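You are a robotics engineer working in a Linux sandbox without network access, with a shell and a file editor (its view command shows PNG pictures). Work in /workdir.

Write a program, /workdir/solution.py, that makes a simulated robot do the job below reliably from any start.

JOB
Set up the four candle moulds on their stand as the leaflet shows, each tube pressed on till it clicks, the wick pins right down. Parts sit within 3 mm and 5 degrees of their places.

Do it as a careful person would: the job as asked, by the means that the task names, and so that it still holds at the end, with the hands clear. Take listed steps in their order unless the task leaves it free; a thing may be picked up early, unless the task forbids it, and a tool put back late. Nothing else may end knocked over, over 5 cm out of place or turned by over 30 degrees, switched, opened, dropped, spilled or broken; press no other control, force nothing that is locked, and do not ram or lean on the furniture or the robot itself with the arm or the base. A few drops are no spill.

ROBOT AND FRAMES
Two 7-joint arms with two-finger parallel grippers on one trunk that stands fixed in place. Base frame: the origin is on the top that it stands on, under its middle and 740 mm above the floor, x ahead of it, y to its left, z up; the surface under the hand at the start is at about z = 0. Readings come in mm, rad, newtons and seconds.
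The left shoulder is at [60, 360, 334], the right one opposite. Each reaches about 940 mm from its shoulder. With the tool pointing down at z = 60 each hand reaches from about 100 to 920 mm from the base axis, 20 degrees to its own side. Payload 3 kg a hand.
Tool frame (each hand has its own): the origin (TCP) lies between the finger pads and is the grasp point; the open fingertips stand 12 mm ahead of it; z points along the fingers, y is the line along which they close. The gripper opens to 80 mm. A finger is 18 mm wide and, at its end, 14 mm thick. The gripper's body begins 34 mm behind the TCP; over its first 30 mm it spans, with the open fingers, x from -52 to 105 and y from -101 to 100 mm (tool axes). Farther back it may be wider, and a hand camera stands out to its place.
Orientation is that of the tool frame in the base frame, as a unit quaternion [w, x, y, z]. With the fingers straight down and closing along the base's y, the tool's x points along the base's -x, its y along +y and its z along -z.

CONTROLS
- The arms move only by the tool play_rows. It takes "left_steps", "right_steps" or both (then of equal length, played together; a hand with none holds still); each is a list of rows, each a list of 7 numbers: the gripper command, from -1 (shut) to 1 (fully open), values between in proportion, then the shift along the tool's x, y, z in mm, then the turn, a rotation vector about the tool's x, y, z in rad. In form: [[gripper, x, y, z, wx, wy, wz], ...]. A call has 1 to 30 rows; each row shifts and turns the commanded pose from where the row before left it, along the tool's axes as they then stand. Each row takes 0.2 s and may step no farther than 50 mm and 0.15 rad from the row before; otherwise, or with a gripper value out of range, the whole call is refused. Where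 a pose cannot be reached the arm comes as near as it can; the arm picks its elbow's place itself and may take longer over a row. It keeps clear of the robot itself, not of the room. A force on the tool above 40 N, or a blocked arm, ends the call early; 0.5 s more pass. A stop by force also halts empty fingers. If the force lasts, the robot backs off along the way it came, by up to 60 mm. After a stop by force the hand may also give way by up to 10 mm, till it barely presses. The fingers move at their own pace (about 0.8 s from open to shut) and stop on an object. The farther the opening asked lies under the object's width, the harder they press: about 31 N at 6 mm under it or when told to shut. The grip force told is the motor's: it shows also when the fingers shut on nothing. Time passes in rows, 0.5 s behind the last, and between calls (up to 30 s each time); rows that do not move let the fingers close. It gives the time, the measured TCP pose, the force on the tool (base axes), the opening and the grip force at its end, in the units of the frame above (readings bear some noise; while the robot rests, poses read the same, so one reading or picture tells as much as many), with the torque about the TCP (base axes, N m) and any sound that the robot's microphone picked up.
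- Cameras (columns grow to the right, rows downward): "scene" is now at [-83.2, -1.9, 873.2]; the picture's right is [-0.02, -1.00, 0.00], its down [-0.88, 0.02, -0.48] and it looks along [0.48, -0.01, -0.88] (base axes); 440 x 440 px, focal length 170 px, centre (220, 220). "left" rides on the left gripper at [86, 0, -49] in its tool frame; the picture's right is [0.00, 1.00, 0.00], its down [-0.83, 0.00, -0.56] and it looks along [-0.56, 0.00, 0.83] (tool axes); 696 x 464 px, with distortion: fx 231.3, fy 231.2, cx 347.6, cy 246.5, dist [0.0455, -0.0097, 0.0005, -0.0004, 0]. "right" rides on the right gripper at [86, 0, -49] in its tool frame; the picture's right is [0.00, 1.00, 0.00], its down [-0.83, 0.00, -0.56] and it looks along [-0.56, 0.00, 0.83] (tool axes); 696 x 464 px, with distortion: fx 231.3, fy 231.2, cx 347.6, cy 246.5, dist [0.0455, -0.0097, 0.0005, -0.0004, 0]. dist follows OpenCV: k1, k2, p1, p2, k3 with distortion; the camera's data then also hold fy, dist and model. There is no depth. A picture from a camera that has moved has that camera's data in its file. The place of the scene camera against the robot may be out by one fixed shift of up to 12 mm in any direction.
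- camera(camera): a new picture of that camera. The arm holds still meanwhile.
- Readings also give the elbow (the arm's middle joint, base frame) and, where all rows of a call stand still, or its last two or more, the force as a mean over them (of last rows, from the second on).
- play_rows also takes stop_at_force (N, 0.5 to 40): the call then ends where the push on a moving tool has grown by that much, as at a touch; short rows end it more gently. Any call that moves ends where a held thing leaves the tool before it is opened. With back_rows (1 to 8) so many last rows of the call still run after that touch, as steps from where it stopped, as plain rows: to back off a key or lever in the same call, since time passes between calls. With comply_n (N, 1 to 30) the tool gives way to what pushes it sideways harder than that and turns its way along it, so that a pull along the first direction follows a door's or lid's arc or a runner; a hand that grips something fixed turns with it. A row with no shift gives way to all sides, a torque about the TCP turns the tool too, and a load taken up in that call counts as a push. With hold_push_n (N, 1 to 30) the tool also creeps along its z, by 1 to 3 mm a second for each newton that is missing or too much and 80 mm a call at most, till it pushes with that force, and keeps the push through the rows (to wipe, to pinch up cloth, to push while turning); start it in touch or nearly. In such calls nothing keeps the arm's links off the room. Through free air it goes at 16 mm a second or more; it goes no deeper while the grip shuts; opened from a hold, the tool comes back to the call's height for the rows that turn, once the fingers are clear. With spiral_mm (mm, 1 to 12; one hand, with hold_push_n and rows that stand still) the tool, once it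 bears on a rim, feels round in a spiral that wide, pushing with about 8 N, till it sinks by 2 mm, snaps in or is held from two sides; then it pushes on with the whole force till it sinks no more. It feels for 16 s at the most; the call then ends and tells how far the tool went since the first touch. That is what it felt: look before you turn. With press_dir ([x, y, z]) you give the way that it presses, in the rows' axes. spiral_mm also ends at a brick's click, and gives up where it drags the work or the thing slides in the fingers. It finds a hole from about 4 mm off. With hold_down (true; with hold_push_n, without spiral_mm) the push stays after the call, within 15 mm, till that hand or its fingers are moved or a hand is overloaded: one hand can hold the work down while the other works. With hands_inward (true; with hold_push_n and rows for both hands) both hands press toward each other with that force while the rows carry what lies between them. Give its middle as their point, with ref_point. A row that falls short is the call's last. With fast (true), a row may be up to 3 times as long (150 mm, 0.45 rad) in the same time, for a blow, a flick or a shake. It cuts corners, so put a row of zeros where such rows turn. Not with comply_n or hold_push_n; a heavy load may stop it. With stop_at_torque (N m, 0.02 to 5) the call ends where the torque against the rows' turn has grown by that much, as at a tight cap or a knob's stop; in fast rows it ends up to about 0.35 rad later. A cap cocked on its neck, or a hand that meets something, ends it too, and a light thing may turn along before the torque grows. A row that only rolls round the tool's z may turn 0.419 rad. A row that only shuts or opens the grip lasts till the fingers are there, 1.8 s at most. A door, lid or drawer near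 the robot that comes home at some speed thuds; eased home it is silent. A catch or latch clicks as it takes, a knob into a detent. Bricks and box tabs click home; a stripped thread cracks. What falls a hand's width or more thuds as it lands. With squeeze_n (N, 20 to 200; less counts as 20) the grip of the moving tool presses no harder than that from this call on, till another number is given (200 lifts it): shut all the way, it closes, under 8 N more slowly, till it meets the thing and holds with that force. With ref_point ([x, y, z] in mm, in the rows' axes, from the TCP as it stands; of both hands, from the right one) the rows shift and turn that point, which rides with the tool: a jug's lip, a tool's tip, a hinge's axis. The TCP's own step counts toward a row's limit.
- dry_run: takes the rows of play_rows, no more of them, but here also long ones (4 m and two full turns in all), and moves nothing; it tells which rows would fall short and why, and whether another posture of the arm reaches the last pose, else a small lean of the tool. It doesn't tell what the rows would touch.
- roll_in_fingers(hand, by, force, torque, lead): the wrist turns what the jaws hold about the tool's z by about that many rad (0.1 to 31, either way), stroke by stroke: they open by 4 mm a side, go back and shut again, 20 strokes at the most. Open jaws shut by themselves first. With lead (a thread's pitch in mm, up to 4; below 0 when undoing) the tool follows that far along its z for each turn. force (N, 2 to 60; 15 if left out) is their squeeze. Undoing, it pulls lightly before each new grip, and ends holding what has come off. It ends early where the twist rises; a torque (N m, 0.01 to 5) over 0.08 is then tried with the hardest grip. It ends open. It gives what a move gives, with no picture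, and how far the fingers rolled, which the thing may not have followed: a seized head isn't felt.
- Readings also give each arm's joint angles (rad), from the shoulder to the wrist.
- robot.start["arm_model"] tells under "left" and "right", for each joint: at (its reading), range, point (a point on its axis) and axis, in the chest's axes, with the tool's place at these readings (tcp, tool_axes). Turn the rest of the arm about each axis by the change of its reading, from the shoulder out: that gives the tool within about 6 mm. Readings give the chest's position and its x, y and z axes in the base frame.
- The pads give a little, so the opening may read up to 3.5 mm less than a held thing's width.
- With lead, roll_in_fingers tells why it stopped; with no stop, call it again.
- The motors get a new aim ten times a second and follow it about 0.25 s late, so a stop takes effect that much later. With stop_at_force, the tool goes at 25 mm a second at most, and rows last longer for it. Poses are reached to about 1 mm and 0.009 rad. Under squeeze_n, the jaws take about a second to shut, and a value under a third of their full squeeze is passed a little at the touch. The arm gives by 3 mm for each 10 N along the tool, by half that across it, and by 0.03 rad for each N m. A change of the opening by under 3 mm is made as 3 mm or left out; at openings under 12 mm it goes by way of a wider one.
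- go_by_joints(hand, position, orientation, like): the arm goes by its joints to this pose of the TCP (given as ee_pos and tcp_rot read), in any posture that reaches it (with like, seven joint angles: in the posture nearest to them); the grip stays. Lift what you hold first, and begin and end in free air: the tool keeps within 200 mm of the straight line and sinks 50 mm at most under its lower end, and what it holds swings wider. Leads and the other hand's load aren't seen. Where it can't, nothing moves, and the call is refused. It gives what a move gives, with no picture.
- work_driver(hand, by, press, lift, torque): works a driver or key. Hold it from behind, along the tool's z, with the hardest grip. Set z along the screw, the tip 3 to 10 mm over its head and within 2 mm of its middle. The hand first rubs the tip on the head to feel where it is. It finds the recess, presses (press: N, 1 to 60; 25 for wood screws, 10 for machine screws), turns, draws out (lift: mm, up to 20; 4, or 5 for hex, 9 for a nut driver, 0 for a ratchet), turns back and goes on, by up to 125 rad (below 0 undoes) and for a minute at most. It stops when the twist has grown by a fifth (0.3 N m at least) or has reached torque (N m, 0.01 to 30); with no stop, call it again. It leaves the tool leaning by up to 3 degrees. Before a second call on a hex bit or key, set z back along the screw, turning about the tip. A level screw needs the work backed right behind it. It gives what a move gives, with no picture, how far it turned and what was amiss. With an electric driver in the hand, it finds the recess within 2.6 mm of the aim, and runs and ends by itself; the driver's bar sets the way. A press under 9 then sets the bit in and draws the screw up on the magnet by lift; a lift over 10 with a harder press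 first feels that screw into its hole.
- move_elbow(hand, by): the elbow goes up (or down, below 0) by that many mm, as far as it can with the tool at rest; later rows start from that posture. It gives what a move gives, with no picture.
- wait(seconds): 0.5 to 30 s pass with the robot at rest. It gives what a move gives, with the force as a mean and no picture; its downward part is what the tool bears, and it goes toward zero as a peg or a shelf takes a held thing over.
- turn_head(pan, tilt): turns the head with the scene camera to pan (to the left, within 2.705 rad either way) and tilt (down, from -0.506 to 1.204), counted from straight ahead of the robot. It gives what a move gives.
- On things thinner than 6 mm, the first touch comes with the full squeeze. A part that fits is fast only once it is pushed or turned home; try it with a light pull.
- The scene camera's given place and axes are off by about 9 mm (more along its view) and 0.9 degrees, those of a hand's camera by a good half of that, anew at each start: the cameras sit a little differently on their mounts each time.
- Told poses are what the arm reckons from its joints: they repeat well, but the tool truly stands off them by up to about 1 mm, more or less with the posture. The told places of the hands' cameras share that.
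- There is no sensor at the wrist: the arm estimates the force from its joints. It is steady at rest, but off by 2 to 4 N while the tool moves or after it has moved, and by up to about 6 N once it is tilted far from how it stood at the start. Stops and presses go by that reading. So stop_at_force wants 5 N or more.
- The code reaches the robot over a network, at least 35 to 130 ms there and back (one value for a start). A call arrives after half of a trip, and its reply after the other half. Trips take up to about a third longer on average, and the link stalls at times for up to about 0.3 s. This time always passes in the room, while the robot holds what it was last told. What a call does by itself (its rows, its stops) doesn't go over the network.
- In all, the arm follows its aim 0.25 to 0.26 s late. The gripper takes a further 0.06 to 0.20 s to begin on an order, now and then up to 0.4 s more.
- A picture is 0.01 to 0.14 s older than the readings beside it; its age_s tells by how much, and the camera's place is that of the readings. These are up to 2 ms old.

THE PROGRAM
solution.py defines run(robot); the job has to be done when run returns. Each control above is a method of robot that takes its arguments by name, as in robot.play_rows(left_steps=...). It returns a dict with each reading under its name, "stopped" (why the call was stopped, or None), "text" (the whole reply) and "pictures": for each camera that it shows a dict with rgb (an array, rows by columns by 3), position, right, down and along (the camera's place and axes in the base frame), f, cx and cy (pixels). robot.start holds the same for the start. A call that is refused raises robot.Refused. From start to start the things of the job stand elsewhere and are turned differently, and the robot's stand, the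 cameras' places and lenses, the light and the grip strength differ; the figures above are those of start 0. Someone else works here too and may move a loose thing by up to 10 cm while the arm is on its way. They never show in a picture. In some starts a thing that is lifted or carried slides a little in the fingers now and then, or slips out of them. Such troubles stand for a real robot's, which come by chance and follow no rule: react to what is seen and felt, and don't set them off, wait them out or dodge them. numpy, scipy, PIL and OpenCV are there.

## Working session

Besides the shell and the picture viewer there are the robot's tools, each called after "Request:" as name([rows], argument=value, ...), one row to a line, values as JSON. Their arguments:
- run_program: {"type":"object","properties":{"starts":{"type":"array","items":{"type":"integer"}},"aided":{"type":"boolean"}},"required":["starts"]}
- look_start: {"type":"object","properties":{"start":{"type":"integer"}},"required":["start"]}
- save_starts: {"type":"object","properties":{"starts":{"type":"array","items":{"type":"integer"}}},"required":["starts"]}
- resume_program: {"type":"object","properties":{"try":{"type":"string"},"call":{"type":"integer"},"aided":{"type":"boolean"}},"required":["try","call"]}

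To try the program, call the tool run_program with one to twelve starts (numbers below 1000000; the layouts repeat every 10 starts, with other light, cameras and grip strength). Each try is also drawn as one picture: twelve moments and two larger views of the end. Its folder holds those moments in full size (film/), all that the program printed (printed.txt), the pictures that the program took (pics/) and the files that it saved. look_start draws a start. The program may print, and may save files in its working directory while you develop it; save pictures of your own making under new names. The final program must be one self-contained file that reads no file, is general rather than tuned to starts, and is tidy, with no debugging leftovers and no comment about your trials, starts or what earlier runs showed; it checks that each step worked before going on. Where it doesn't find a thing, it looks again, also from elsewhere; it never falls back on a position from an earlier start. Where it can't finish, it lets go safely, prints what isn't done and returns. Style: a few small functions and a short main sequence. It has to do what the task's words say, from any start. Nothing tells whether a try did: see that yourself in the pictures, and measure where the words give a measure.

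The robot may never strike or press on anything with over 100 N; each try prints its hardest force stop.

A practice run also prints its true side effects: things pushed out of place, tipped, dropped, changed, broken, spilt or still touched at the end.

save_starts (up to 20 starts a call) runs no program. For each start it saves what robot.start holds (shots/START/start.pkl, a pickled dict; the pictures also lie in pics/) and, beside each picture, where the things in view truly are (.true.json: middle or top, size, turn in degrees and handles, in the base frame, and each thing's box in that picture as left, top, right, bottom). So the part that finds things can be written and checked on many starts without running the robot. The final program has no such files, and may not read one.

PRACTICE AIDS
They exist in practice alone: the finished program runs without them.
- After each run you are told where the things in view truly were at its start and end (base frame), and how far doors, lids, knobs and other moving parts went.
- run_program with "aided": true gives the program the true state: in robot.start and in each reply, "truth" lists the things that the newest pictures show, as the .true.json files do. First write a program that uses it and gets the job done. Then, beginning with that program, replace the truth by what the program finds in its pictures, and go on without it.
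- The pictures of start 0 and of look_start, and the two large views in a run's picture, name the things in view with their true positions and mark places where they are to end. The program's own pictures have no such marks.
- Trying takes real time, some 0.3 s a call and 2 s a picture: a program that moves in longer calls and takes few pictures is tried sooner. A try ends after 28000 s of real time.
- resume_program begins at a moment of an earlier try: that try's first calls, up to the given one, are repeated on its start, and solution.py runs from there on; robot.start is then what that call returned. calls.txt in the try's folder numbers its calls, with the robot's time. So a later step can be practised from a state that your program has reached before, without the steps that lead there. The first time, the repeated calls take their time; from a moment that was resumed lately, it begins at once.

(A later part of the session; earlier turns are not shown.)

```bash
cd /workdir; cat src/*.py | head -650
```

```text
"""Sets up the four candle moulds on their stand: feet, tubes, wick bar, wick pins.

Lengths are in mm and angles in degrees. A pose is a 4 x 4 matrix in the base frame.
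"""
import copy
import itertools
from collections import Counter, namedtuple
from contextlib import suppress

import cv2
import numpy as np
from numpy.linalg import inv
from scipy.optimize import least_squares
from scipy.spatial import KDTree
from scipy.spatial.transform import Rotation


class NotDone(Exception):
    """A step that did not work."""


# ---------------------------------------------------------------- poses

def frame(position=(0, 0, 0), turn=(0, 0, 0)):
    pose = np.eye(4)
    pose[:3, :3] = cv2.Rodrigues(np.radians(np.asarray(turn, float)))[0]
    pose[:3, 3] = position
    return pose


def level(x=0, y=0, z=0, yaw=0):
    return frame((x, y, z), (0, 0, yaw))


def downward(lean=0):
    """Fingers down, the hand leaning toward its camera's side by that angle."""
    return frame(turn=(0, 180 - lean, 0))


def raised(pose, by):
    return level(z=by) @ pose


def at_height(pose, z):
    return raised(pose, z - pose[2, 3])


def moved(pose, points):
    return points @ pose[:3, :3].T + pose[:3, 3]


def yaw_of(pose):
    return np.degrees(np.arctan2(-pose[0, 1], pose[1, 1]))


def flat(pose, z=0):
    return level(*pose[:2, 3], z, yaw_of(pose))


def between(start, end):
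    """Shift and turn that lead from one pose to another, in the axes of the first."""
    step = inv(start) @ end
    return np.r_[step[:3, 3], Rotation.from_matrix(step[:3, :3]).as_rotvec(degrees=True)]


def length(vectors):
    return np.linalg.norm(vectors, axis=-1)


# ---------------------------------------------------------------- the parts of the set

# Per mould: colour, place along the stand, and the turn after which it looks the same.
MOULDS = {"round": ("red", -108, 15), "square": ("yellow", -36, 90),
          "hexagonal": ("green", 36, 60), "oval": ("purple", 108, 180)}
FOOTPRINTS = {"round": (0, 0, 25), "square": (22, 22, 0), "hexagonal": (3.5, 0, 23), "oval": (8, 0, 20)}
POSTS, BLOCK_HOLES = (-162, 162), (-60, -20, 20, 60)
# Per kind of part: the fingertips' height on it, its seat's height, and how deep it goes into its guide.
TIPS = {"foot": 7, "tube": 59, "bar": 3, "pin": 126, "shaft": 2, "band": 10}
SEATS = {"foot": 11, "tube": 27, "bar": 122, "pin": 13}
DEPTHS = {"foot": 4.6, "tube": 10, "bar": 18, "pin": 123}
# An edge shows while the cosine between its outward normal and the way to the camera is in such a range.
NEAR, FAR, GRAZING, ALL = (0.12, 1), (-1, 0.05), (-0.09, 0.09), (-1, 1)


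def ellipse(a, b, count=36):
    """A contour: rows of a point and its outward normal."""
    t = (np.arange(count) + 0.5) * 2 * np.pi / count
    normals = np.c_[b * np.cos(t), a * np.sin(t)]
    return np.c_[a * np.cos(t), b * np.sin(t), normals / length(normals)[:, None]]


def polygon(corners, spacing):
    rows = []
    for a, b in zip(corners, np.roll(corners, -1, axis=0)):
        count = max(5, int(length(b - a) / spacing))
        normal = np.array([b[1] - a[1], a[0] - b[0]]) / length(b - a)
        rows += [[*(a + (b - a) * (k + 1) / (count + 1)), *normal] for k in range(count)]
    return np.array(rows)


def rectangle(a, b, spacing=8):
    return polygon(np.array([[a, -b], [a, b], [-a, b], [-a, -b]], float), spacing)


def mould(shape, grow=0, spacing=4):
    """The contour of a mould's foot, grown all round."""
    if shape == "square":
        return rectangle(22 + grow, 22 + grow, spacing)
    if shape == "hexagonal":
        t = np.radians(np.arange(0, 360, 60))
        return polygon((23 + grow) / np.cos(np.pi / 6) * np.c_[np.cos(t), np.sin(t)], spacing)
    a, b = (25, 25) if shape == "round" else (28, 20)
    return ellipse(a + grow, b + grow)


def edge(contour, z, side=ALL, bright=0, x=0):
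    """Rows of point, normal, side that shows, and whether the inside (1) or outside (-1) is brighter."""
    points = np.insert(contour[:, :2] + (x, 0), 2, z, axis=1)
    return np.c_[points, np.insert(contour[:, 2:], 2, 0, axis=1), np.tile((*side, bright), (len(contour), 1))]


def slab(contour, bottom, top):
    """The outline of an upright prism."""
    return [edge(contour, bottom, NEAR), edge(contour, top, FAR)]


class Thing:
    """What a thing looks like and the room it takes, with its origin in the middle of its underside.

    Its colour ends at its outline; its edges are the outline and its other lines.
    Its solids are upright prisms with rounded corners: x, y, half length, half width, radius, top.
    It stands on the table or rides with a carrier: the stand, the pin block or an arm.
    """

    def __init__(self, name, colour, turn, outline, lines, solids, slot=0):
        self.name, self.kind, self.colour, self.turn = name, name.split()[-1], colour, turn
        self.outline, self.edges = np.vstack(outline), np.vstack(outline + lines)
        self.outline[:, 8] = 1
        self.solids = np.array(solids, float)
        self.seat = level(slot, 0, SEATS.get(self.kind, 0))
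        self.carrier = self.place = self.fallen = None
        self.source = None      # itself as it stood when it was last picked up
        self.done = False

    @property
    def pose(self):
        if self.carrier is None:
            return self.place
        return None if self.carrier.pose is None else self.carrier.pose @ self.place

    @property
    def points(self):
        return moved(self.pose, self.edges[:, :3])

    def put(self, pose, carrier=None):
        self.carrier, self.place = carrier, inv(carrier.pose) @ pose if carrier else pose


class Fallen(Thing):
    """The looks of a part that has fallen over, with the part's pose in it and the yaw of a second hand's grasp."""

    def __init__(self, part, lie, cross, name, *looks):
        super().__init__(name, part.colour, *looks)
        self.part, self.lie, self.cross = part, lie, cross


def make_stand():
    rims = [edge(mould(shape, grow), z, ALL, bright, x) for shape, (_, x, _) in MOULDS.items()
            for grow, z, bright in ((4.6, 15.6, 1), (0.65, 14.5, -1))]
    posts = [(x, 0, 0, 0, radius, z) for x in POSTS for radius, z in ((7, 122), (4, 140))]
    return Thing("stand", "blue", 360, slab(rectangle(180, 48), 0, 10), rims, [(0, 0, 180, 48, 0, 10)] + posts)


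def make_foot(shape):
    colour, slot, turn = MOULDS[shape]
    outline = [edge(mould(shape, -0.2), 0.8, NEAR), edge(mould(shape), 16, (-0.3, 0.12)),
               edge(mould(shape, -5.6), 25.8, (-1, -0.45))]
    lines = [edge(mould(shape, 0.1), 16.2, NEAR), edge(mould(shape, -7.7), 26, (-0.3, 1))]
    foot = Thing(f"{shape} foot", colour, turn, outline, lines, [(0, 0, *FOOTPRINTS[shape], 26)], slot)
    underside = [edge(mould(shape), 25.6, NEAR), edge(ellipse(2.3, 2.3, 8), 26)]
    foot.fallen = Fallen(foot, frame((0, 0, 26), (180, 0, 0)), 60 if turn == 60 else 90, f"overturned {foot.name}",
                         turn, slab(mould(shape), 10, 25.4), underside, foot.solids)
    return foot


def make_tube(shape):
    colour, slot, turn = MOULDS[shape]
    outline = [edge(mould(shape, -0.8), 0, NEAR), edge(mould(shape, -0.8) * (1, 1, -1, -1), 12, (-1, -0.12))]
    lines = [edge(mould(shape, -1.1), 80, ALL, 1), edge(mould(shape, -4.1), 80, ALL, -1)]
    tube = Thing(f"{shape} tube", colour, turn, outline, lines, [(0, 0, *FOOTPRINTS[shape], 80)], slot)
    tube.fallen = lay_down(tube, shape)
    return tube


def lay_down(tube, shape):
    """The looks of a tube on its side: along x, with its coloured band over the origin."""
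    section, normals = mould(shape, -1, spacing=0.5)[:, :2], ellipse(1, 1)[:, :2]
    half_width, axis = section.max(axis=0)
    upper = [(y, z + axis) for y, z, _, up in mould(shape, -0.8) if up > 0.45]
    outermost = section[np.argmax(normals @ section.T, axis=1)] + (0, axis)
    rings = [np.array([(x, *point, np.sign(x), 0, 0, *ALL, 0) for point in upper]) for x in (-6, 6, 74)]
    walls = [np.array([(x, *point, 0, *normal, *GRAZING, 1) for point, normal in zip(outermost, normals)])
             for x in range(0, 71, 5)]
    return Fallen(tube, frame((-6, 0, axis), (0, 90, 0)) @ level(yaw=90), 90, f"fallen {tube.name}'s band", 360,
                  rings[:2] + walls[:1], rings[2:] + walls[2:], [(34, 0, 40, half_width, 0, 2 * axis)])


def make_bar():
    bores = [(x, 2.3) for _, x, _ in MOULDS.values()] + [(x, 4.4) for x in POSTS]
    holes = [edge(ellipse(radius + wider, radius + wider, 12), z, x=x)
             for x, radius in bores for wider, z in ((0, 12.1), (2.2, 13.8))]
    return Thing("wick bar", "wood", 180, slab(rectangle(175.7, 12.9), 0, 13.1), holes, [(0, 0, 176, 13, 0, 14)])


def make_pin(shape):
    sides = np.array([[0, 2, 0, 1], [0, -2, 0, -1]])
    shaft = [edge(ellipse(2, 2, 16) * (0.35, 0.7, 1, 1), 0, (0.3, 1))] + [edge(sides, z) for z in range(4, 120, 6)]
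    head = [edge(ellipse(radius, radius), z, side, -1)
            for radius, z, side in ((8, 123.3, NEAR), (7.7, 139, (-0.3, 0.12)), (6, 140.7, (-1, -0.3)))]
    pin = Thing(f"{shape} mould's pin", "black", 180, head, shaft, [(0, 0, 0, 0, 8, 141)], MOULDS[shape][1])
    lying = [edge(rectangle(9, 8, 3), 8)] + [edge(sides, 8 + x / 21, x=x) for x in range(-128, -12, 6)]
    pin.fallen = Fallen(pin, frame((-132, 0, 2), (0, 87.4, 0)), 180, "fallen pin's shaft", 360, lying, [],
                        [(-62, 0, 70, 8, 0, 16)])
    return pin


def make_block():
    top = rectangle(80, 25)
    return Thing("pin block", "wood", 180, slab(top, 0, 50), [edge(top, 50, NEAR)], [(0, 0, 80, 25, 0, 50)])


def make_leaflet():
    board, slope = edge(rectangle(210, 149, 20), 0), frame((0, -22.5, 135.5), (60, 0, 0))
    board[:, :3], board[:, 3:6] = moved(slope, board[:, :3]), board[:, 3:6] @ slope[:3, :3].T
    steps = [(0, (y + 100) / 2, 212, (100 - y) / 2, 0, 200 + 1.74 * y) for y in range(-100, 50, 15)]
    return Thing("leaflet", "white", 360, [board], [], steps)


# ---------------------------------------------------------------- seeing

# Hue, its tolerance, and the saturations at which a colour begins to count and counts in full.
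COLOURS = {"red": (37, 13, 0.10, 0.25), "yellow": (79, 9, 0.10, 0.28), "green": (145, 28, 0.06, 0.16),
           "blue": (242, 20, 0.05, 0.13), "purple": (312, 25, 0.05, 0.14), "wood": (72, 20, 0.18, 0.28)}
TABLE = np.mgrid[60:640:4, -520:560:4].transpose(1, 2, 0).astype(float)


class Picture:
    """A hand camera's picture, rid of distortion, with what the hand hides masked out."""

    def __init__(self, shot, mount):
        axes = np.array([shot["right"], shot["down"], shot["along"]]).T
        self.told = frame(shot["position"], Rotation.from_matrix(axes).as_rotvec(degrees=True))
        self.pose = self.told @ mount
        self.lens = np.array([[shot["f"], 0, shot["cx"]], [0, shot.get("fy", shot["f"]), shot["cy"]], [0, 0, 1]])
        dist = np.array(shot.get("dist", [0] * 5), float)
        rgb = cv2.GaussianBlur(cv2.undistort(np.float32(shot["rgb"]), self.lens, dist), (0, 0), 0.55)
        self.lab = cv2.cvtColor(rgb / 255, cv2.COLOR_RGB2Lab)

        self.clear = np.uint8(cv2.undistort(np.ones(rgb.shape[:2]), self.lens, dist) > 0.99)
        self.clear[:5] = self.clear[-25:] = self.clear[:, :5] = self.clear[:, -5:] = 0

        red, green, blue = np.log(rgb + 10).transpose(2, 0, 1)
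        chroma = (red - green) / np.sqrt(2) + 1j * (red + green - 2 * blue) / np.sqrt(6)
        grey = (abs(chroma - 0.05 - 0.05j) < 0.2) & (self.clear > 0)
        chroma -= np.percentile(chroma[grey].real, 35) + 1j * np.percentile(chroma[grey].imag, 35)
        self.colours = {"white": 2.5 * green, "black": 2.5 * (np.median(green[grey]) - green)}
        for name, (hue, tolerance, faint, full) in COLOURS.items():
            off = abs(np.angle(chroma * np.exp(-1j * np.radians(hue)), deg=True))
            share = np.clip(3 - 2.5 * off / tolerance, 0, 1) * np.clip((abs(chroma) - faint) / (full - faint), 0, 1)
            self.colours[name] = np.float32(share)

    def without(self, clouds):
        """The picture with all that is masked out which some things, given by their points, cover."""
        rest = copy.copy(self)
        rest.clear = self.clear.copy()
        for points in clouds:
            ahead = points[(points - self.pose[:3, 3]) @ self.pose[:3, 2] > 15]
            if len(ahead):
                hull = cv2.convexHull(np.int32(self.project(ahead)))
                cv2.fillConvexPoly(rest.clear, hull, 0)
                cv2.polylines(rest.clear, [hull], True, 0, 7)
        return rest

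    def project(self, points, camera=None):
        camera = self.pose if camera is None else camera
        rays = (points - camera[:3, 3]) @ (camera[:3, :3] @ self.lens.T)
        return rays[..., :2] / np.maximum(rays[..., 2:], 1e-3)

    def sample(self, image, points):
        """The image's values at these points, and whether the points are in view."""
        u, v = np.moveaxis(np.clip(self.project(points) + 0.5, 0, np.array(image.shape[::-1]) - 1).astype(int), -1, 0)
        return image[v, u], self.clear[v, u] > 0

    def facing(self, edges, pose):
        """Which of the edges lie on the side that shows."""
        sight = moved(inv(pose), self.pose[:3, 3]) - edges[:, :3]
        slant = np.sum(sight * edges[:, 3:6], axis=1) / length(sight)
        return (edges[:, 6] <= slant) & (slant <= edges[:, 7])

    def showing(self, edges, pose):
        return edges[self.facing(edges, pose) & self.sample(self.clear, moved(pose, edges[:, :3]))[1]]

    def edges_near(self, edges, pose, reach, colour=None):
        """Model points, the edge (of one colour, or any) within reach of each in pixels, and the way across it."""
        edges = self.showing(edges, pose)
        if not len(edges):
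            return np.zeros((0, 3)), np.zeros((0, 2)), np.zeros((0, 2))
        at = self.project(moved(pose, edges[:, :3]))
        along = self.project(moved(pose, edges[:, :3] + 0.1 * np.cross((0, 0, 1), edges[:, 3:6]))) - at
        along /= length(along)[:, None] + 1e-12
        across = along[:, ::-1] * (-1, 1)
        offsets = np.arange(-reach - 1, reach + 1.1, 0.5)
        lines = at[:, None] + offsets[:, None] * across[:, None]
        image = cv2.GaussianBlur(40 * self.colours[colour], (0, 0), 1.2) if colour else self.lab
        profile = sum(cv2.remap(image, np.float32(lines + k * along[:, None]), None, cv2.INTER_CUBIC)
                      for k in (-1, 0, 1)) / 3
        slope = np.atleast_3d(profile[:, 2:] - profile[:, :-2])
        strength = np.where(edges[:, 8:] != 0, -edges[:, 8:] * slope[..., 0], length(slope * (1, 1.5, 1.5)))
        before, middle, after = strength[:, :-2], strength[:, 1:-1], strength[:, 2:]
        peaks = (middle >= before) & (middle > after) & (middle > (3 if colour else 1.2))
        peak = np.argmax(peaks * middle * np.exp(-(offsets[2:-2] / reach) ** 2), axis=1)
        exact = offsets[2:-2] + 0.25 * (before - after) / np.minimum(before - 2 * middle + after, -1e-6)
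        found = peaks.any(axis=1)
< truncated lines 324-353 >
...ed, pictures, shifts) - 1e-4 * length(shifts) - 1e-4 * abs(turn)
        found.append((level(*shifts[scores.argmax()]) @ turned, scores.max()))
    return best(found)


def patches(colour, pictures, z, least, free=True):
    """Level poses of the patches of a colour on the free table, along their length, with their sizes."""
    points = np.insert(TABLE, 2, z, axis=2)
    values, seen = np.array([picture.sample(picture.colours[colour], points) for picture in pictures]).swapaxes(0, 1)
    share = cv2.GaussianBlur(np.sum(values * seen, axis=0) / np.maximum(seen.sum(axis=0), 1), (0, 0), 1.5)
    count, labels = cv2.connectedComponents(np.uint8((share > least) & free))
    found = []
    for label in sorted(range(1, count), key=lambda k: -share[labels == k].sum()):
        (x, y), (a, b), yaw = cv2.minAreaRect(np.float32(TABLE[labels == label]))
        found.append((level(x, y, 0, yaw + 90 * (b > a)), max(a, b), min(a, b)))
    return found


def fit(edges, pose, pictures, slack, reaches, colour=None, pivot=np.eye(4), mount_slack=(0,) * 6):
    """Lays the edges on those of the pictures, which may also correct the cameras' places.

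    The slack tells how far each coordinate of the pivot, a frame on the thing, may be off.
    Gives the pose and the share of the edge points in view that agree with it.
    """
    slack = np.r_[slack, mount_slack]
    free = np.flatnonzero(slack)

    def unpack(values):
        change = np.zeros(12)
        change[free] = values * slack[free]
        return pose @ pivot @ frame(change[:3], change[3:6]) @ inv(pivot), frame(change[6:9], change[9:])

    def gaps(values):
        place, mount = unpack(values)
        return np.concatenate([np.sum((picture.project(moved(place, points), camera @ mount) - at) * across, axis=1)
                               for picture, camera, (points, at, across) in zip(pictures, cameras, found)])

    def misses(values, scale):
        gap = gaps(values)
        return np.r_[scale * np.sign(gap) * np.sqrt(np.log1p((gap / scale) ** 2)), values]

    cameras, values = [picture.pose for picture in pictures], np.zeros(len(free))
    for reach in reaches:
        found = [picture.edges_near(edges, unpack(values)[0], reach, colour) for picture in pictures]
        values = least_squares(misses, values, args=[max(0.4, reach / 5)], max_nfev=15).x
        for picture, camera in zip(pictures, cameras):
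            picture.pose = camera @ unpack(values)[1]
    place = unpack(values)[0]
    in_view = sum(len(picture.showing(edges, place)) for picture in pictures)
    return place, np.sum(abs(gaps(values)) < 0.7) / max(in_view, 36)


def refine(thing, pose, pictures, slack, reach=6, **options):
    """Fits a thing roughly by its colour, then exactly by all its edges; a bar's holes are sought along it."""
    pose, _ = fit(thing.outline, pose, pictures, slack, (reach, reach / 2), thing.colour, **options)
    shifts = range(-8, 9, 2) if thing.kind == "bar" else (0,)
    return best(fit(thing.edges, pose @ level(x), pictures, slack, (3, 2, 2), **options) for x in shifts)


# ---------------------------------------------------------------- room for the hand

# Solids as they stand: x, y, yaw, half length, half width, radius, top.
MAST_FOOT = np.array([(40, 0, 0, 40, 30, 0, 130)])
MAST_AND_WALLS = np.array([(0, 0, 0, 0, 0, 48, 2000), (900, 0, 0, 200, 900, 0, 2000), (0, 850, 0, 900, 200, 0, 2000)])
ARM_BASES = np.array([(60, y, 0, 0, 0, 82, 2000) for y in (-360, 360)])


def box(x, y, z):
    """Points all over the surface of a box."""
    axes = [np.linspace(low, high, int((high - low) / 9) + 2) for low, high in (x, y, z)]
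    points = np.stack(np.meshgrid(*axes), -1).reshape(-1, 3)
    return points[np.isclose(points.T, np.transpose([x, y, z])[..., None]).any(axis=(0, 1))]


BODY = np.vstack([box((-21, 21), (-101, 101), (-70, -34)), box((-31, 31), (-101, 101), (-110, -70)),
                  box((-52, -21), (-17, 17), (-80, -44)), box((28, 80), (-6, 6), (-98, -68)),
                  box((72, 108), (-13, 13), (-82, -48)),
                  *[edge(ellipse(50, 50), z)[:, :3] for z in range(-270, -100, 15)]])
WRIST = 210          # from the grasp point back to the wrist
JOINT = 88           # from there to the joint that bends the wrist
HOUSING = np.array([(x - JOINT, y, z) for x, z, *_ in ellipse(55, 55, 16) for y in range(-100, 101, 20)])


def fingers(opening):
    """Points of either finger, in the tool's frame."""
    inner = opening / 2
    finger = np.vstack([box((-9, 9), (inner, inner + 14), (-8, 12)), box((-10, 10), (inner, inner + 27), (-34, -20))])
    return finger, finger * (1, -1, 1)


def solids_at(thing, pose):
    x, y, z = moved(pose, thing.solids[:, :3] * (1, 1, 0)).T
    return np.c_[x, y, np.full(len(x), yaw_of(pose)), thing.solids[:, 2:5], z + thing.solids[:, 5]]


def beside(points, solids):
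    """The level distance of each point from each solid, below zero within it."""
    x, y, yaw, a, b, radius, _ = solids.T
    spot = (points[:, :1] - x + 1j * (points[:, 1:2] - y)) * np.exp(-1j * np.radians(yaw))
    along, across = abs(spot.real) - a, abs(spot.imag) - b
    return np.hypot(along.clip(0), across.clip(0)) + np.maximum(along, across).clip(None, 0) - radius


def clearance(points, solids):
    middle = points.mean(axis=0)
    solids = solids[beside(middle[None], solids)[0] < length(points[:, :2] - middle[:2]).max() + 30]
    return np.maximum(beside(points, solids), 1.5 * (points[:, 2:] - solids[:, 6])).min(initial=30)


def rise_over(points, solids):
    """How far the points have to rise to pass over the solids."""
    return (solids[:, 6] + 15 - points[:, 2:])[beside(points, solids) < 12].max(initial=-np.inf)


# ---------------------------------------------------------------- arms

class Arm:
    """One arm with its gripper and hand camera."""

    def __init__(self, robot, hand):
        self.robot, self.hand, self.reading = robot, hand, robot.start
        self.side = 1 if hand == "left" else -1
        self.shoulder = np.array([60.0, 360.0 * self.side, 334.0])
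        self.rest = level(410, 490 * self.side, 540) @ downward()
        self.upright = level(590, 330 * self.side, 300) @ downward()      # here the upper arm stands upright
        self.parked = KDTree(np.vstack([self.bulk(self.rest), moved(self.rest, np.vstack(fingers(80)))]))
        self.opening, self.clicked = 80, False
        self.mount = np.eye(4)      # how the camera sits off its told place

    def read(self, name):
        return self.reading[f"{self.hand}_{name}"]

    @property
    def pose(self):
        w, x, y, z = self.read("tcp_rot")
        return frame(self.read("ee_pos"), Rotation.from_quat([x, y, z, w]).as_rotvec(degrees=True))

    def polar(self, pose):
        """Radius, bearing and height of the wrist, roll off the middle of its range, and lean."""
        x, y, z = pose[:3, 3] - WRIST * pose[:3, 2] - self.shoulder
        bearing, yaw = np.degrees(np.arctan2(y, x)), yaw_of(pose)
        roll = (yaw - bearing + 45 * self.side + 180) % 360 - 180
        return np.r_[np.hypot(x, y), bearing, z, roll, between(level(yaw=yaw) @ downward(), pose)[3:]]

    def from_polar(self, radius, bearing, z, roll, *lean):
        wrist = level(*self.shoulder, bearing) @ level(radius, 0, z, roll - 45 * self.side)
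        return wrist @ downward() @ frame(turn=lean) @ level(z=WRIST)

    def wrist(self, pose):
        """The wrist's frame at a pose of the tool: z along the tool, x away from the shoulder."""
        wrist = pose @ level(z=-WRIST)
        x, y, _ = (wrist[:3, 3] - self.shoulder) * (1, 1, 0) @ wrist[:3, :3]
        return wrist @ level(yaw=np.degrees(np.arctan2(y, x)))

    def bulk(self, pose):
        """Points all over the hand and the wrist's housing, but for the fingers."""
        return np.vstack([moved(pose, BODY), moved(self.wrist(pose), HOUSING)])

    def ease(self, pose):
        """The least margin to the limits of reach and of wrist roll, to the mast, the arms' bases and the walls."""
        radius, _, _, roll = self.polar(pose)[:4]
        wrist, joint = moved(self.wrist(pose), np.array([(0, 0, 0), (-JOINT, 0, 0)]))
        span = length(joint - self.shoulder)
        mast = length(np.linspace(self.shoulder, wrist)[:, :2]).min()
        other = length(wrist[:2] - self.shoulder[:2] * (1, -1))
        base = beside(pose[None, :, 3], ARM_BASES).min()
        return min(span - 215, 706 - span, radius - 200, 2 * (160 - abs(roll)), 3 * (mast - 115),
                   other - 200, base - 40, 570 - abs(wrist[1]), 630 - wrist[0])

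    def arc(self, start, goal, parts):
        a, b = self.polar(start), self.polar(goal)
        return [self.from_polar(*(a + (b - a) * t)) for t in np.linspace(0, 1, parts + 1)]

    def rows(self, poses):
        steps = [between(a, b) for a, b in zip(poses, poses[1:])]
        return [[self.opening / 40 - 1, *s[:3].tolist(), *np.radians(s[3:]).tolist()] for s in steps]

    def play(self, rows, **options):
        """Plays rows; tells whether they ran without a stop."""
        for first in range(0, len(rows), 30):
            self.reading = self.robot.play_rows(**{f"{self.hand}_steps": rows[first:first + 30]}, **options)
            self.clicked |= "snap" in str(self.reading.get("heard"))
            if "left the tool" in str(self.reading["stopped"]):
                raise NotDone(f"a part slipped out of the {self.hand} hand")
            if self.reading["stopped"]:
                return False
        return True

    def stay(self, **options):
        return self.play(self.rows([np.eye(4)] * 2), **options)

    def move(self, goal, step=45, **options):
        probe = np.array(self.rows(self.arc(self.pose, goal, 12)))
        parts = 12 * max(length(probe[:, 1:4]).max() / step, length(probe[:, 4:]).max() / 0.14)
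        return self.play(self.rows(self.arc(self.pose, goal, int(parts) + 1)), **options)

    def go(self, goal, **options):
        if not self.move(goal, **options) or length(between(self.pose, goal)) > 8:
            raise NotDone(f"the {self.hand} hand did not get where it should")

    def sweep(self, goal):
        """A long move through free air, in legs between which the elbow is kept up and so off the wall."""
        change = abs(self.polar(goal) - self.polar(self.pose))
        for pose in self.arc(self.pose, goal, int(max(change / (200, 25, 300, 70, 25, 25, 25))) + 1)[1:]:
            upright = level(*self.shoulder, self.polar(self.pose)[1])
            if abs(moved(inv(upright), self.read("elbow"))[1]) > 70:
                self.reading = self.robot.move_elbow(hand=self.hand, by=200)
            self.go(pose)

    def twisted(self):
        """Whether the upper arm is rolled half round, which forces the elbow out toward the wall."""
        return abs(self.read("joint angles")[2]) > np.pi / 2

    def swing(self, goal, joints):
        """Goes by the joints, into the posture nearest to these angles."""
        x, y, z, w = Rotation.from_matrix(goal[:3, :3]).as_quat().tolist()
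        with suppress(self.robot.Refused):
            self.reading = self.robot.go_by_joints(hand=self.hand, position=goal[:3, 3].tolist(),
                                                   orientation=[w, x, y, z], like=joints)

    def grip(self, opening):
        self.opening = float(np.clip(opening, 0, 80))
        self.stay()
        return self.read("width")

    def holding(self):
        self.reading = self.robot.wait(seconds=1)
        return self.opening == 0 and self.read("width") > 1

    def snap(self):
        picture = Picture(self.robot.camera(camera=self.hand)["pictures"][self.hand], self.mount)
        return picture.without(moved(self.pose, finger) for finger in fingers(self.read("width")))

    def reaches(self, waypoints, margin, side):
        """Whether the arm can follow a path that is shifted by a margin backward and to one side."""
        poses = [self.pose]
        for goal in waypoints:
            poses += self.arc(poses[-1], level(-margin, margin * side) @ goal, 4)[1:]
        try:
            return "fall short" not in self.robot.dry_run(**{f"{self.hand}_steps": self.rows(poses)})["text"]
        except self.robot.Refused:
            return False


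# ---------------------------------------------------------------- what is where

SURE, CERTAIN = 0.45, 0.6      # the matches from which a thing counts as seen, and as seen beyond doubt
ON_TABLE, NEAR_TABLE, PROPPED = (3, 3, 0, 0, 0, 5), (3, 3, 1, 0, 0, 5), (3, 3, 8, 4, 8, 5)
LOW = 16                       # a fallen part may lie propped on what is no higher than this
# Where the left hand looks from: x, y, z, yaw. The right hand's places mirror them.
VIEWS = [(380, 30, 340, 60), (250, 40, 340, 0), (360, 40, 340, -180), (310, 40, 220, -135), (290, 0, 220, -20)]
SIDE_VIEWS = [(400, 300, 300, 45), (480, 330, 300, -90), (400, 330, 300, -180)]


def calibrate(stand, pose, pictures):
    """Fits the stand, from a rough pose, together with how the camera sits on its mount; gives the agreement too."""
    pictures = [copy.copy(picture) for picture in pictures]
    pose, _ = fit(stand.outline, pose, pictures, (10, 10, 0, 0, 0, 3), (16, 8, 4), stand.colour,
                  mount_slack=(10, 10, 10, 1, 1, 1))
    pose, agreement = fit(stand.edges, pose, pictures, ON_TABLE, (5, 5, 3, 2, 2), mount_slack=(5, 5, 5, 0.5, 0.5, 0.5))
    return (pose, inv(pictures[0].told) @ pictures[0].pose), agreement


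def find_stand(stand, shots):
    """Finds the stand in the pictures of both arms, which calibrates their cameras; tells whether it did."""
    for plate, *_ in patches(stand.colour, sum(shots.values(), []), 8, 0.2)[:2]:
        fits = [best(calibrate(stand, plate @ level(yaw=turn), pictures) for turn in (0, 180))
                for pictures in shots.values()]
        if min(agreement for _, agreement in fits) > CERTAIN:
            for arm, ((pose, arm.mount), _) in zip(shots, fits):
                stand.put(pose)
                for picture in shots[arm]:
                    picture.pose = picture.told @ arm.mount
            return True
    return False


def register(picture, stand):
    """The picture with its place corrected by the stand, if that shows well in it."""
    exact = copy.copy(picture)
    _, agreement = fit(stand.edges, stand.pose, [exact], (0,) * 6, (3, 2), mount_slack=(1, 1, 1, 0.3, 0.3, 0.3))
    return exact if agreement > SURE else picture


def match(thing, pose, pictures):
    """How well a thing shows near a pose, and its exact pose there at the same height and tilt."""
    if thing.kind == "leaflet":
        return likeness(thing, pose, pictures)[0], pose
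    if thing.kind in ("shaft", "band"):
        exact, score = fit(thing.edges, pose, pictures, ON_TABLE, (3, 3, 2, 2))
    else:
        exact, score = refine(thing, pose, pictures, NEAR_TABLE)
    if thing.kind != "tube":
        score = (score + likeness(thing, exact, pictures)[0]) / 2
    return score, pose @ flat(inv(pose) @ exact)


def seeds(thing, pictures, solids):
```

```bash
cd /workdir; cat src/*.py | sed -n 650,945p
```

```text
def seeds(thing, pictures, solids):
    """Where a thing may be on the table: poses, each with the span and the turns to try about it."""
    if thing.kind == "leaflet":
        return [(level(x, y, 0, -90), 50, range(-40, 41, 5)) for x in (500, 600, 700) for y in range(-300, 301, 100)]
    free = beside(TABLE.reshape(-1, 2), solids).min(axis=1).reshape(TABLE.shape[:2]) > 6
    if thing.kind == "shaft":
        heads = [pose for pose, size, _ in patches(thing.colour, pictures, 8, 0.6, free) if size < 60]
        return [(pose, 6, range(yaw, yaw + 60, 3)) for pose in heads[:6] for yaw in range(0, 360, 60)]
    z, least = {"tube": (6, 0.08), "band": (32, 0.08)}.get(thing.kind, (thing.solids[0, 5] / 2, 0.4))
    poses = [pose for pose, *_ in patches(thing.colour, pictures, z, least, free)[:6]]
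    if thing.kind in ("foot", "tube", "band"):
        turns = range(0, min(thing.turn, 180), 10)
        return [(pose @ level(yaw=end), 25, turns) for pose in poses for end in range(0, thing.turn, 180)]
    ahead = np.array([1, 0, 0]) if thing.pose is None else thing.pose[:3, 0]
    return [(pose @ level(yaw=180 * (pose[:3, 0] @ ahead < 0)), 25, range(-9, 10, 3)) for pose in poses]


def search(thing, pictures, solids, propped=False):
    """The best match for a thing anywhere on the table between some solids, or propped on low ones, and its pose."""
    found, solids = [(0, None)], solids[solids[:, 6] > LOW] if propped else solids
    for pose, span, turns in seeds(thing, pictures, solids):
        pose, _ = best_near(thing, pose, pictures, span, turns)
        pose, score = best_near(thing, pose, pictures, 5, range(-4, 5))
        if score > 0.05 and beside(pose[None, :, 3], solids).min() > 0:
            if propped:
                pose, _ = fit(thing.outline, pose, pictures, PROPPED, (8, 4), thing.colour)
                pose, _ = fit(thing.edges, pose, pictures, PROPPED, (4, 3, 2))
            found.append(match(thing, pose, pictures))
    return max(found, key=lambda result: result[0])


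def in_view(thing, pictures, share=0.3):
    return any(picture.sample(picture.clear, thing.points)[1].mean() > share for picture in pictures)


class Bench:
    """The arms, and the things on the table as last seen."""

    def __init__(self, robot):
        self.arms = [Arm(robot, "left"), Arm(robot, "right")]
        self.stand, self.bar, self.block, self.leaflet = make_stand(), make_bar(), make_block(), make_leaflet()
        self.feet = [make_foot(shape) for shape in MOULDS]
        self.tubes = [make_tube(shape) for shape in MOULDS]
        self.pins = [make_pin(shape) for shape in MOULDS]
        self.parts = [self.bar, *self.feet, *self.tubes, *self.pins]
        self.things = [self.stand, self.leaflet, self.block, *self.parts]
        for pin, x in zip(self.pins, BLOCK_HOLES):
            pin.carrier, pin.place = self.block, level(x, 0, 6)
        self.failures = Counter()

    def known(self):
        """The things whose poses are known, each as it looks now."""
        return [look for thing in self.things for look in (thing, thing.fallen) if look and look.pose is not None]

    def missing(self):
        known = self.known()
        return [thing for thing in self.things if thing not in known and thing.fallen not in known]

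    def solids(self, but=None):
        others = [thing for thing in self.known() if not but or but not in (thing, thing.carrier)]
        return np.vstack([MAST_FOOT, *(solids_at(thing, thing.pose) for thing in others)])

    def other(self, arm):
        return self.arms[arm is self.arms[0]]

    def load(self, arm):
        return next((thing for thing in self.known() if thing.carrier is arm), None)

    def route(self, arm, start, goal, least, load=None, held=None, bounds=()):
        """The two corners of a path up from a pose and across to over a goal, high enough to clear everything."""
        points = np.vstack([*fingers(80)] + ([moved(held, load.edges[:, :3])] if load else []))
        solids = np.vstack([self.solids(but=load), *bounds])
        z = max(pose[2, 3] + rise_over(np.vstack([arm.bulk(pose), moved(pose, points)]), solids)
                for pose in arm.arc(at_height(start, 300), at_height(goal, 300), 24))
        return [at_height(start, max(z, start[2, 3])), at_height(goal, max(z, least))]

    def travel(self, arm, goal, least):
        load = self.load(arm)
        for corner in self.route(arm, arm.pose, goal, least, load, load and load.place):
            arm.sweep(corner)

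    def park(self, arm):
        """Takes an arm out of the other's way, drawing it in first if it is stretched toward the wall."""
        radius, bearing, *others = arm.polar(arm.pose)
        if radius > 580 and abs(bearing) < 55:
            self.travel(arm, arm.from_polar(560, bearing, *others), least=arm.pose[2, 3])
        if length(between(arm.pose, arm.rest)) > 10:
            self.travel(arm, arm.rest, least=arm.rest[2, 3])

    def straighten(self, arm):
        """Rolls a twisted upper arm back, where it stands upright and the tool can stay in place."""
        if arm.twisted():
            self.travel(arm, arm.upright, least=arm.upright[2, 3])
            arm.swing(arm.pose, [0, 0, 0, *arm.read("joint angles")[3:]])

    def look_round(self, arm, views):
        pictures = []
        for x, y, z, yaw in views:
            arm.go(at_height(arm.pose, max(z, arm.pose[2, 3])))
            with suppress(NotDone):      # as near as the arm gets will do
                arm.sweep(level(x, y * arm.side, z, yaw * arm.side) @ downward())
            pictures.append(arm.snap())
        self.park(arm)
        return pictures

    def survey(self):
        """Looks over the whole table with both hands, and again from the sides if anything is missing."""
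        shots = {arm: [] for arm in self.arms}
        for views in (VIEWS, SIDE_VIEWS):
            for arm in self.arms:
                shots[arm] += self.look_round(arm, views)
            if self.stand.pose is None and not find_stand(self.stand, shots):
                continue
            pictures = [register(picture, self.stand) for picture in sum(shots.values(), [])]
            self.follow(pictures)
            for thing in self.missing():
                if not thing.carrier:
                    self.find(thing, pictures)
            if not self.missing():
                return
        raise NotDone(f"the {self.missing()[0].name} was not found")

    def find(self, thing, pictures, propped=False):
        """Finds a thing on the table; one that was in hand may also lie fallen, be back in a hole, or be propped."""
        looks = [thing, thing.fallen] if thing.source and thing.fallen else [thing]
        found = [(*search(look, pictures, self.solids(), propped), None, look) for look in looks if look.kind != "pin"]
        if thing.source:
            homes = (self.stand.pose @ thing.seat, self.stand), (thing.source.pose, thing.source.carrier)
            found += [(match(thing, pose, pictures)[0], pose, carrier, thing) for pose, carrier in homes if carrier]
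        score, pose, carrier, look = max(found, key=lambda result: result[0])
        if score > SURE - 0.1 * (look.kind == "shaft"):
            look.put(pose, carrier)
        elif thing.source and not propped:
            self.find(thing, pictures, propped=True)

    def follow(self, pictures):
        """Follows the things on the table that have moved, by one picture only a short way; gives those seen."""
        sure, far = (CERTAIN, 130) if len(pictures) == 1 else (SURE, np.inf)
        seen = []
        for thing in self.known():
            if thing.carrier or thing.kind == "leaflet" or not in_view(thing, pictures):
                continue
            score, _ = match(thing, thing.pose, pictures)
            if score < SURE:
                better, pose = search(thing, pictures, self.solids(but=thing))
                if better < max(sure, score + 0.25) or length(between(thing.pose, pose)[:3]) > far:
                    continue
                thing.put(pose)
            seen.append(thing)
        return seen


# ---------------------------------------------------------------- choosing a grasp

PLAY = 14            # how much wider than a part the fingers open
LEANS = (-45, -30, -20, -10, 0, 10, 20, 30, 45)
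# A grasp with the part's poses at its start and its end, and whether that end is only a stop on the way.
Way = namedtuple("Way", "cost grasp start goal aside")


class Grasp:
    """One arm's hold on a part: the tool's pose on it, the part's width there, and what speaks against it."""

    def __init__(self, arm, part, yaw=0, shift=0, lean=0, play=PLAY):
        tip = moved(downward(lean), fingers(0)[0])[:, 2].min()
        self.key = self.arm, self.part, self.yaw, self.shift, self.lean = arm, part, yaw, shift, lean
        spot = level(shift, yaw=yaw) if part.turn == 360 else level(yaw=yaw) @ level(shift)
        self.tool = raised(spot, TIPS[part.kind] - tip) @ downward(lean)
        askew = min(turn % min(part.turn, 90) for turn in (yaw, -yaw))
        points = moved(inv(flat(self.tool)), part.edges[:, :3])
        gripped = abs(points[:, 0]) < (9 if part.kind == "band" and askew else 30)
        self.width = np.ptp(points[gripped, 1]) + askew / 8      # with the corners
        self.opening = self.width + play
        self.cost = (0.3 * abs(lean) + 75 * (shift / abs(part.edges[:, 0]).max()) ** 2
                     + askew + min(abs(yaw), 10) + 5 * (PLAY - play))

    def postures(self, pose, solids, turn):
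        """The best few of the part's like poses in which the hand has room: cost, wrist roll and pose."""
        found = []
        for like in (pose @ level(yaw=yaw) for yaw in range(0, 360, turn or self.part.turn)):
            tool = like @ self.tool
            ease = min(self.arm.ease(at_height(tool, z)) for z in (tool[2, 3], 125, 300))
            if ease > 0:
                bulk = self.arm.bulk(tool)
                room = min(clearance(bulk, np.vstack([solids, solids_at(self.part, like)])), bulk[:, 2].min())
                gap = clearance(moved(tool, np.vstack(fingers(self.opening))), solids)
                if room > 4 and gap > 2:
                    found.append((120 / room + 50 / gap + 200 / (ease + 10), self.arm.polar(tool)[3], like))
        return sorted(found, key=lambda posture: posture[0])[:4]


def grasps(arms, part, rough=False):
    """Rough grasps, askew on a part, off its middle or with little play, will do to lay it aside."""
    yaws = (0, 180) if part.turn == 360 else (0,)
    plays = (PLAY, PLAY / 2) if rough and part.kind in ("bar", "band") else (PLAY,)
    shifts = {"bar": range(-160, 161, 20), "shaft": (-40, -55, -70), "band": range(4, 65, 12)}.get(part.kind, (0,))
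    if rough and part.kind in ("foot", "tube"):
        yaws, shifts = [yaw for yaw in range(-75, 91, 15) if -part.turn < 2 * yaw <= part.turn], (0, -6, 6)
    if rough and part.kind == "band":
        yaws = [yaw + askew for yaw in yaws for askew in (0, -30, 30)]
    return [Grasp(arm, part, *hold) for arm, *hold in itertools.product(arms, yaws, shifts, LEANS, plays)]


def holds(candidates, pose, solids, turn=None):
    return {grasp: postures for grasp in candidates if (postures := grasp.postures(pose, solids, turn))}


def ways(takes, goal, solids, aside=False):
    """The ways from some holds to a goal in one grasp, the best first."""
    found = [Way(grasp.cost + take + give + 0.02 * abs(new_roll - roll), grasp, start, end, aside)
             for grasp, gives in holds(takes, goal, solids).items()
             for (take, roll, start), (give, new_roll, end) in itertools.product(takes[grasp], gives)]
    return sorted(found, key=lambda way: way.cost)


def look_height(part):
    return 200 + TIPS[part.kind] / 2


def clear_path(bench, way):
    """The tool's poses along a way, if they keep clear of the mast, the walls and the other hand."""
    arm, part, tool = way.grasp.arm, way.grasp.part, way.grasp.tool
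    take, give = way.start @ tool, way.goal @ tool
    over_goal = give[2, 3] + DEPTHS.get(part.kind, 0) + 20
    path = [*bench.route(arm, arm.pose, take, look_height(part), bounds=MAST_AND_WALLS), take,
            *bench.route(arm, take, give, over_goal, part, inv(tool), MAST_AND_WALLS), give, at_height(give, 300)]
    passing = np.vstack([arm.bulk(pose) for pose in (*path, at_height(take, 300))])
    clear = max(pose[2, 3] for pose in path) < 600 and bench.other(arm).parked.query(passing)[0].min() > 20
    return path if clear else None


def first_possible(bench, candidates, margin):
    """The best way whose path is clear and, by some margin, within its arm's reach; each hold gets a few tries."""
    tried = Counter()
    for way in sorted(candidates, key=lambda way: way.cost + 15 * bench.failures[way.grasp.key]):
        arm, hold = way.grasp.arm, (way.grasp, way.start.tobytes())
        if tried[hold] >= 2 or len(tried) >= 80:
            continue
        path = clear_path(bench, way)
        tried[hold] += 1 if path else 0.1
        if path:
            bench.park(bench.other(arm))
            if all(arm.reaches(path, margin, side) for side in (-1, 1)):
                return way
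    return None


def detours(bench, part, takes, solids, onward):
    """Ways from some holds to the nearest free spots from which there are ways onward."""
    spots = [level(x, y, 0, yaw) for x in range(120, 441, 40) for y in range(-440, 441, 40)
             for yaw in range(0, part.turn, 45)]
    found = []
    for spot in sorted(spots, key=lambda spot: length(spot[:2, 3] - part.pose[:2, 3])):
        if takes and len(found) < 15 and beside(moved(spot, part.edges[:, :3]), solids).min() > 20:
            further = onward(spot)[:3]
            there = further and ways(takes, spot, solids, aside=True)
            if there:
                then = first_possible(bench, further, 8)
                found.append([way._replace(cost=way.cost + then.cost) for way in there if then])
    return sum(found, [])


def plan(bench, part, coming=(), held=None):
    """A way to a part's seat, or aside if that is hard, given that some parts are to be set before it."""
    def to_seat(spot):
        return [way._replace(start=way.goal, goal=way.start) for way in ways(finals, spot, later)]

    solids = np.vstack([bench.solids(but=part), MAST_AND_WALLS, ARM_BASES])
    later = np.vstack([solids, *(solids_at(other, bench.stand.pose @ other.seat) for other in coming)])
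    in_hand = held and {held: [(0, 0, part.pose)]}
    takes = in_hand or holds(grasps(bench.arms, part), part.pose, later, turn=15 if part.kind == "pin" else None)
    direct = ways(takes, bench.stand.pose @ part.seat, later) if not held or part.kind == "pin" else []
    way = first_possible(bench, [way for way in direct if way.cost < 50], 8)
    if not way and part.kind != "pin":
        takes = in_hand or holds(grasps(bench.arms, part, rough=True), part.pose, solids)
        finals = holds(grasps(bench.arms, part), bench.stand.pose @ part.seat, later)
        direct += detours(bench, part, takes, solids, to_seat)
    return way or first_possible(bench, direct, 8) or first_possible(bench, direct, 0)


def plan_pick_up(bench, fallen):
    """A way on which one hand takes a fallen part up to pass it to the other, or else to where it can."""
    def upward(pose):
        return sorted((Way(grasp.cost + cost, grasp, start, grasp.arm.rest @ inv(grasp.tool), False)
                       for grasp, postures in holds(steep, pose, solids).items() for cost, _, start in postures),
                      key=lambda way: way.cost)

    solids = np.vstack([bench.solids(but=fallen), MAST_AND_WALLS, ARM_BASES])
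    rough = grasps(bench.arms, fallen, rough=True)
    steep = [grasp for grasp in rough if abs(grasp.yaw) <= 15 and -30 <= grasp.lean <= 20 and grasp.shift < 20]
    return (first_possible(bench, upward(fallen.pose), 0)
            or first_possible(bench, detours(bench, fallen, holds(rough, fallen.pose, solids), solids, upward), 0))


# ---------------------------------------------------------------- handling
```

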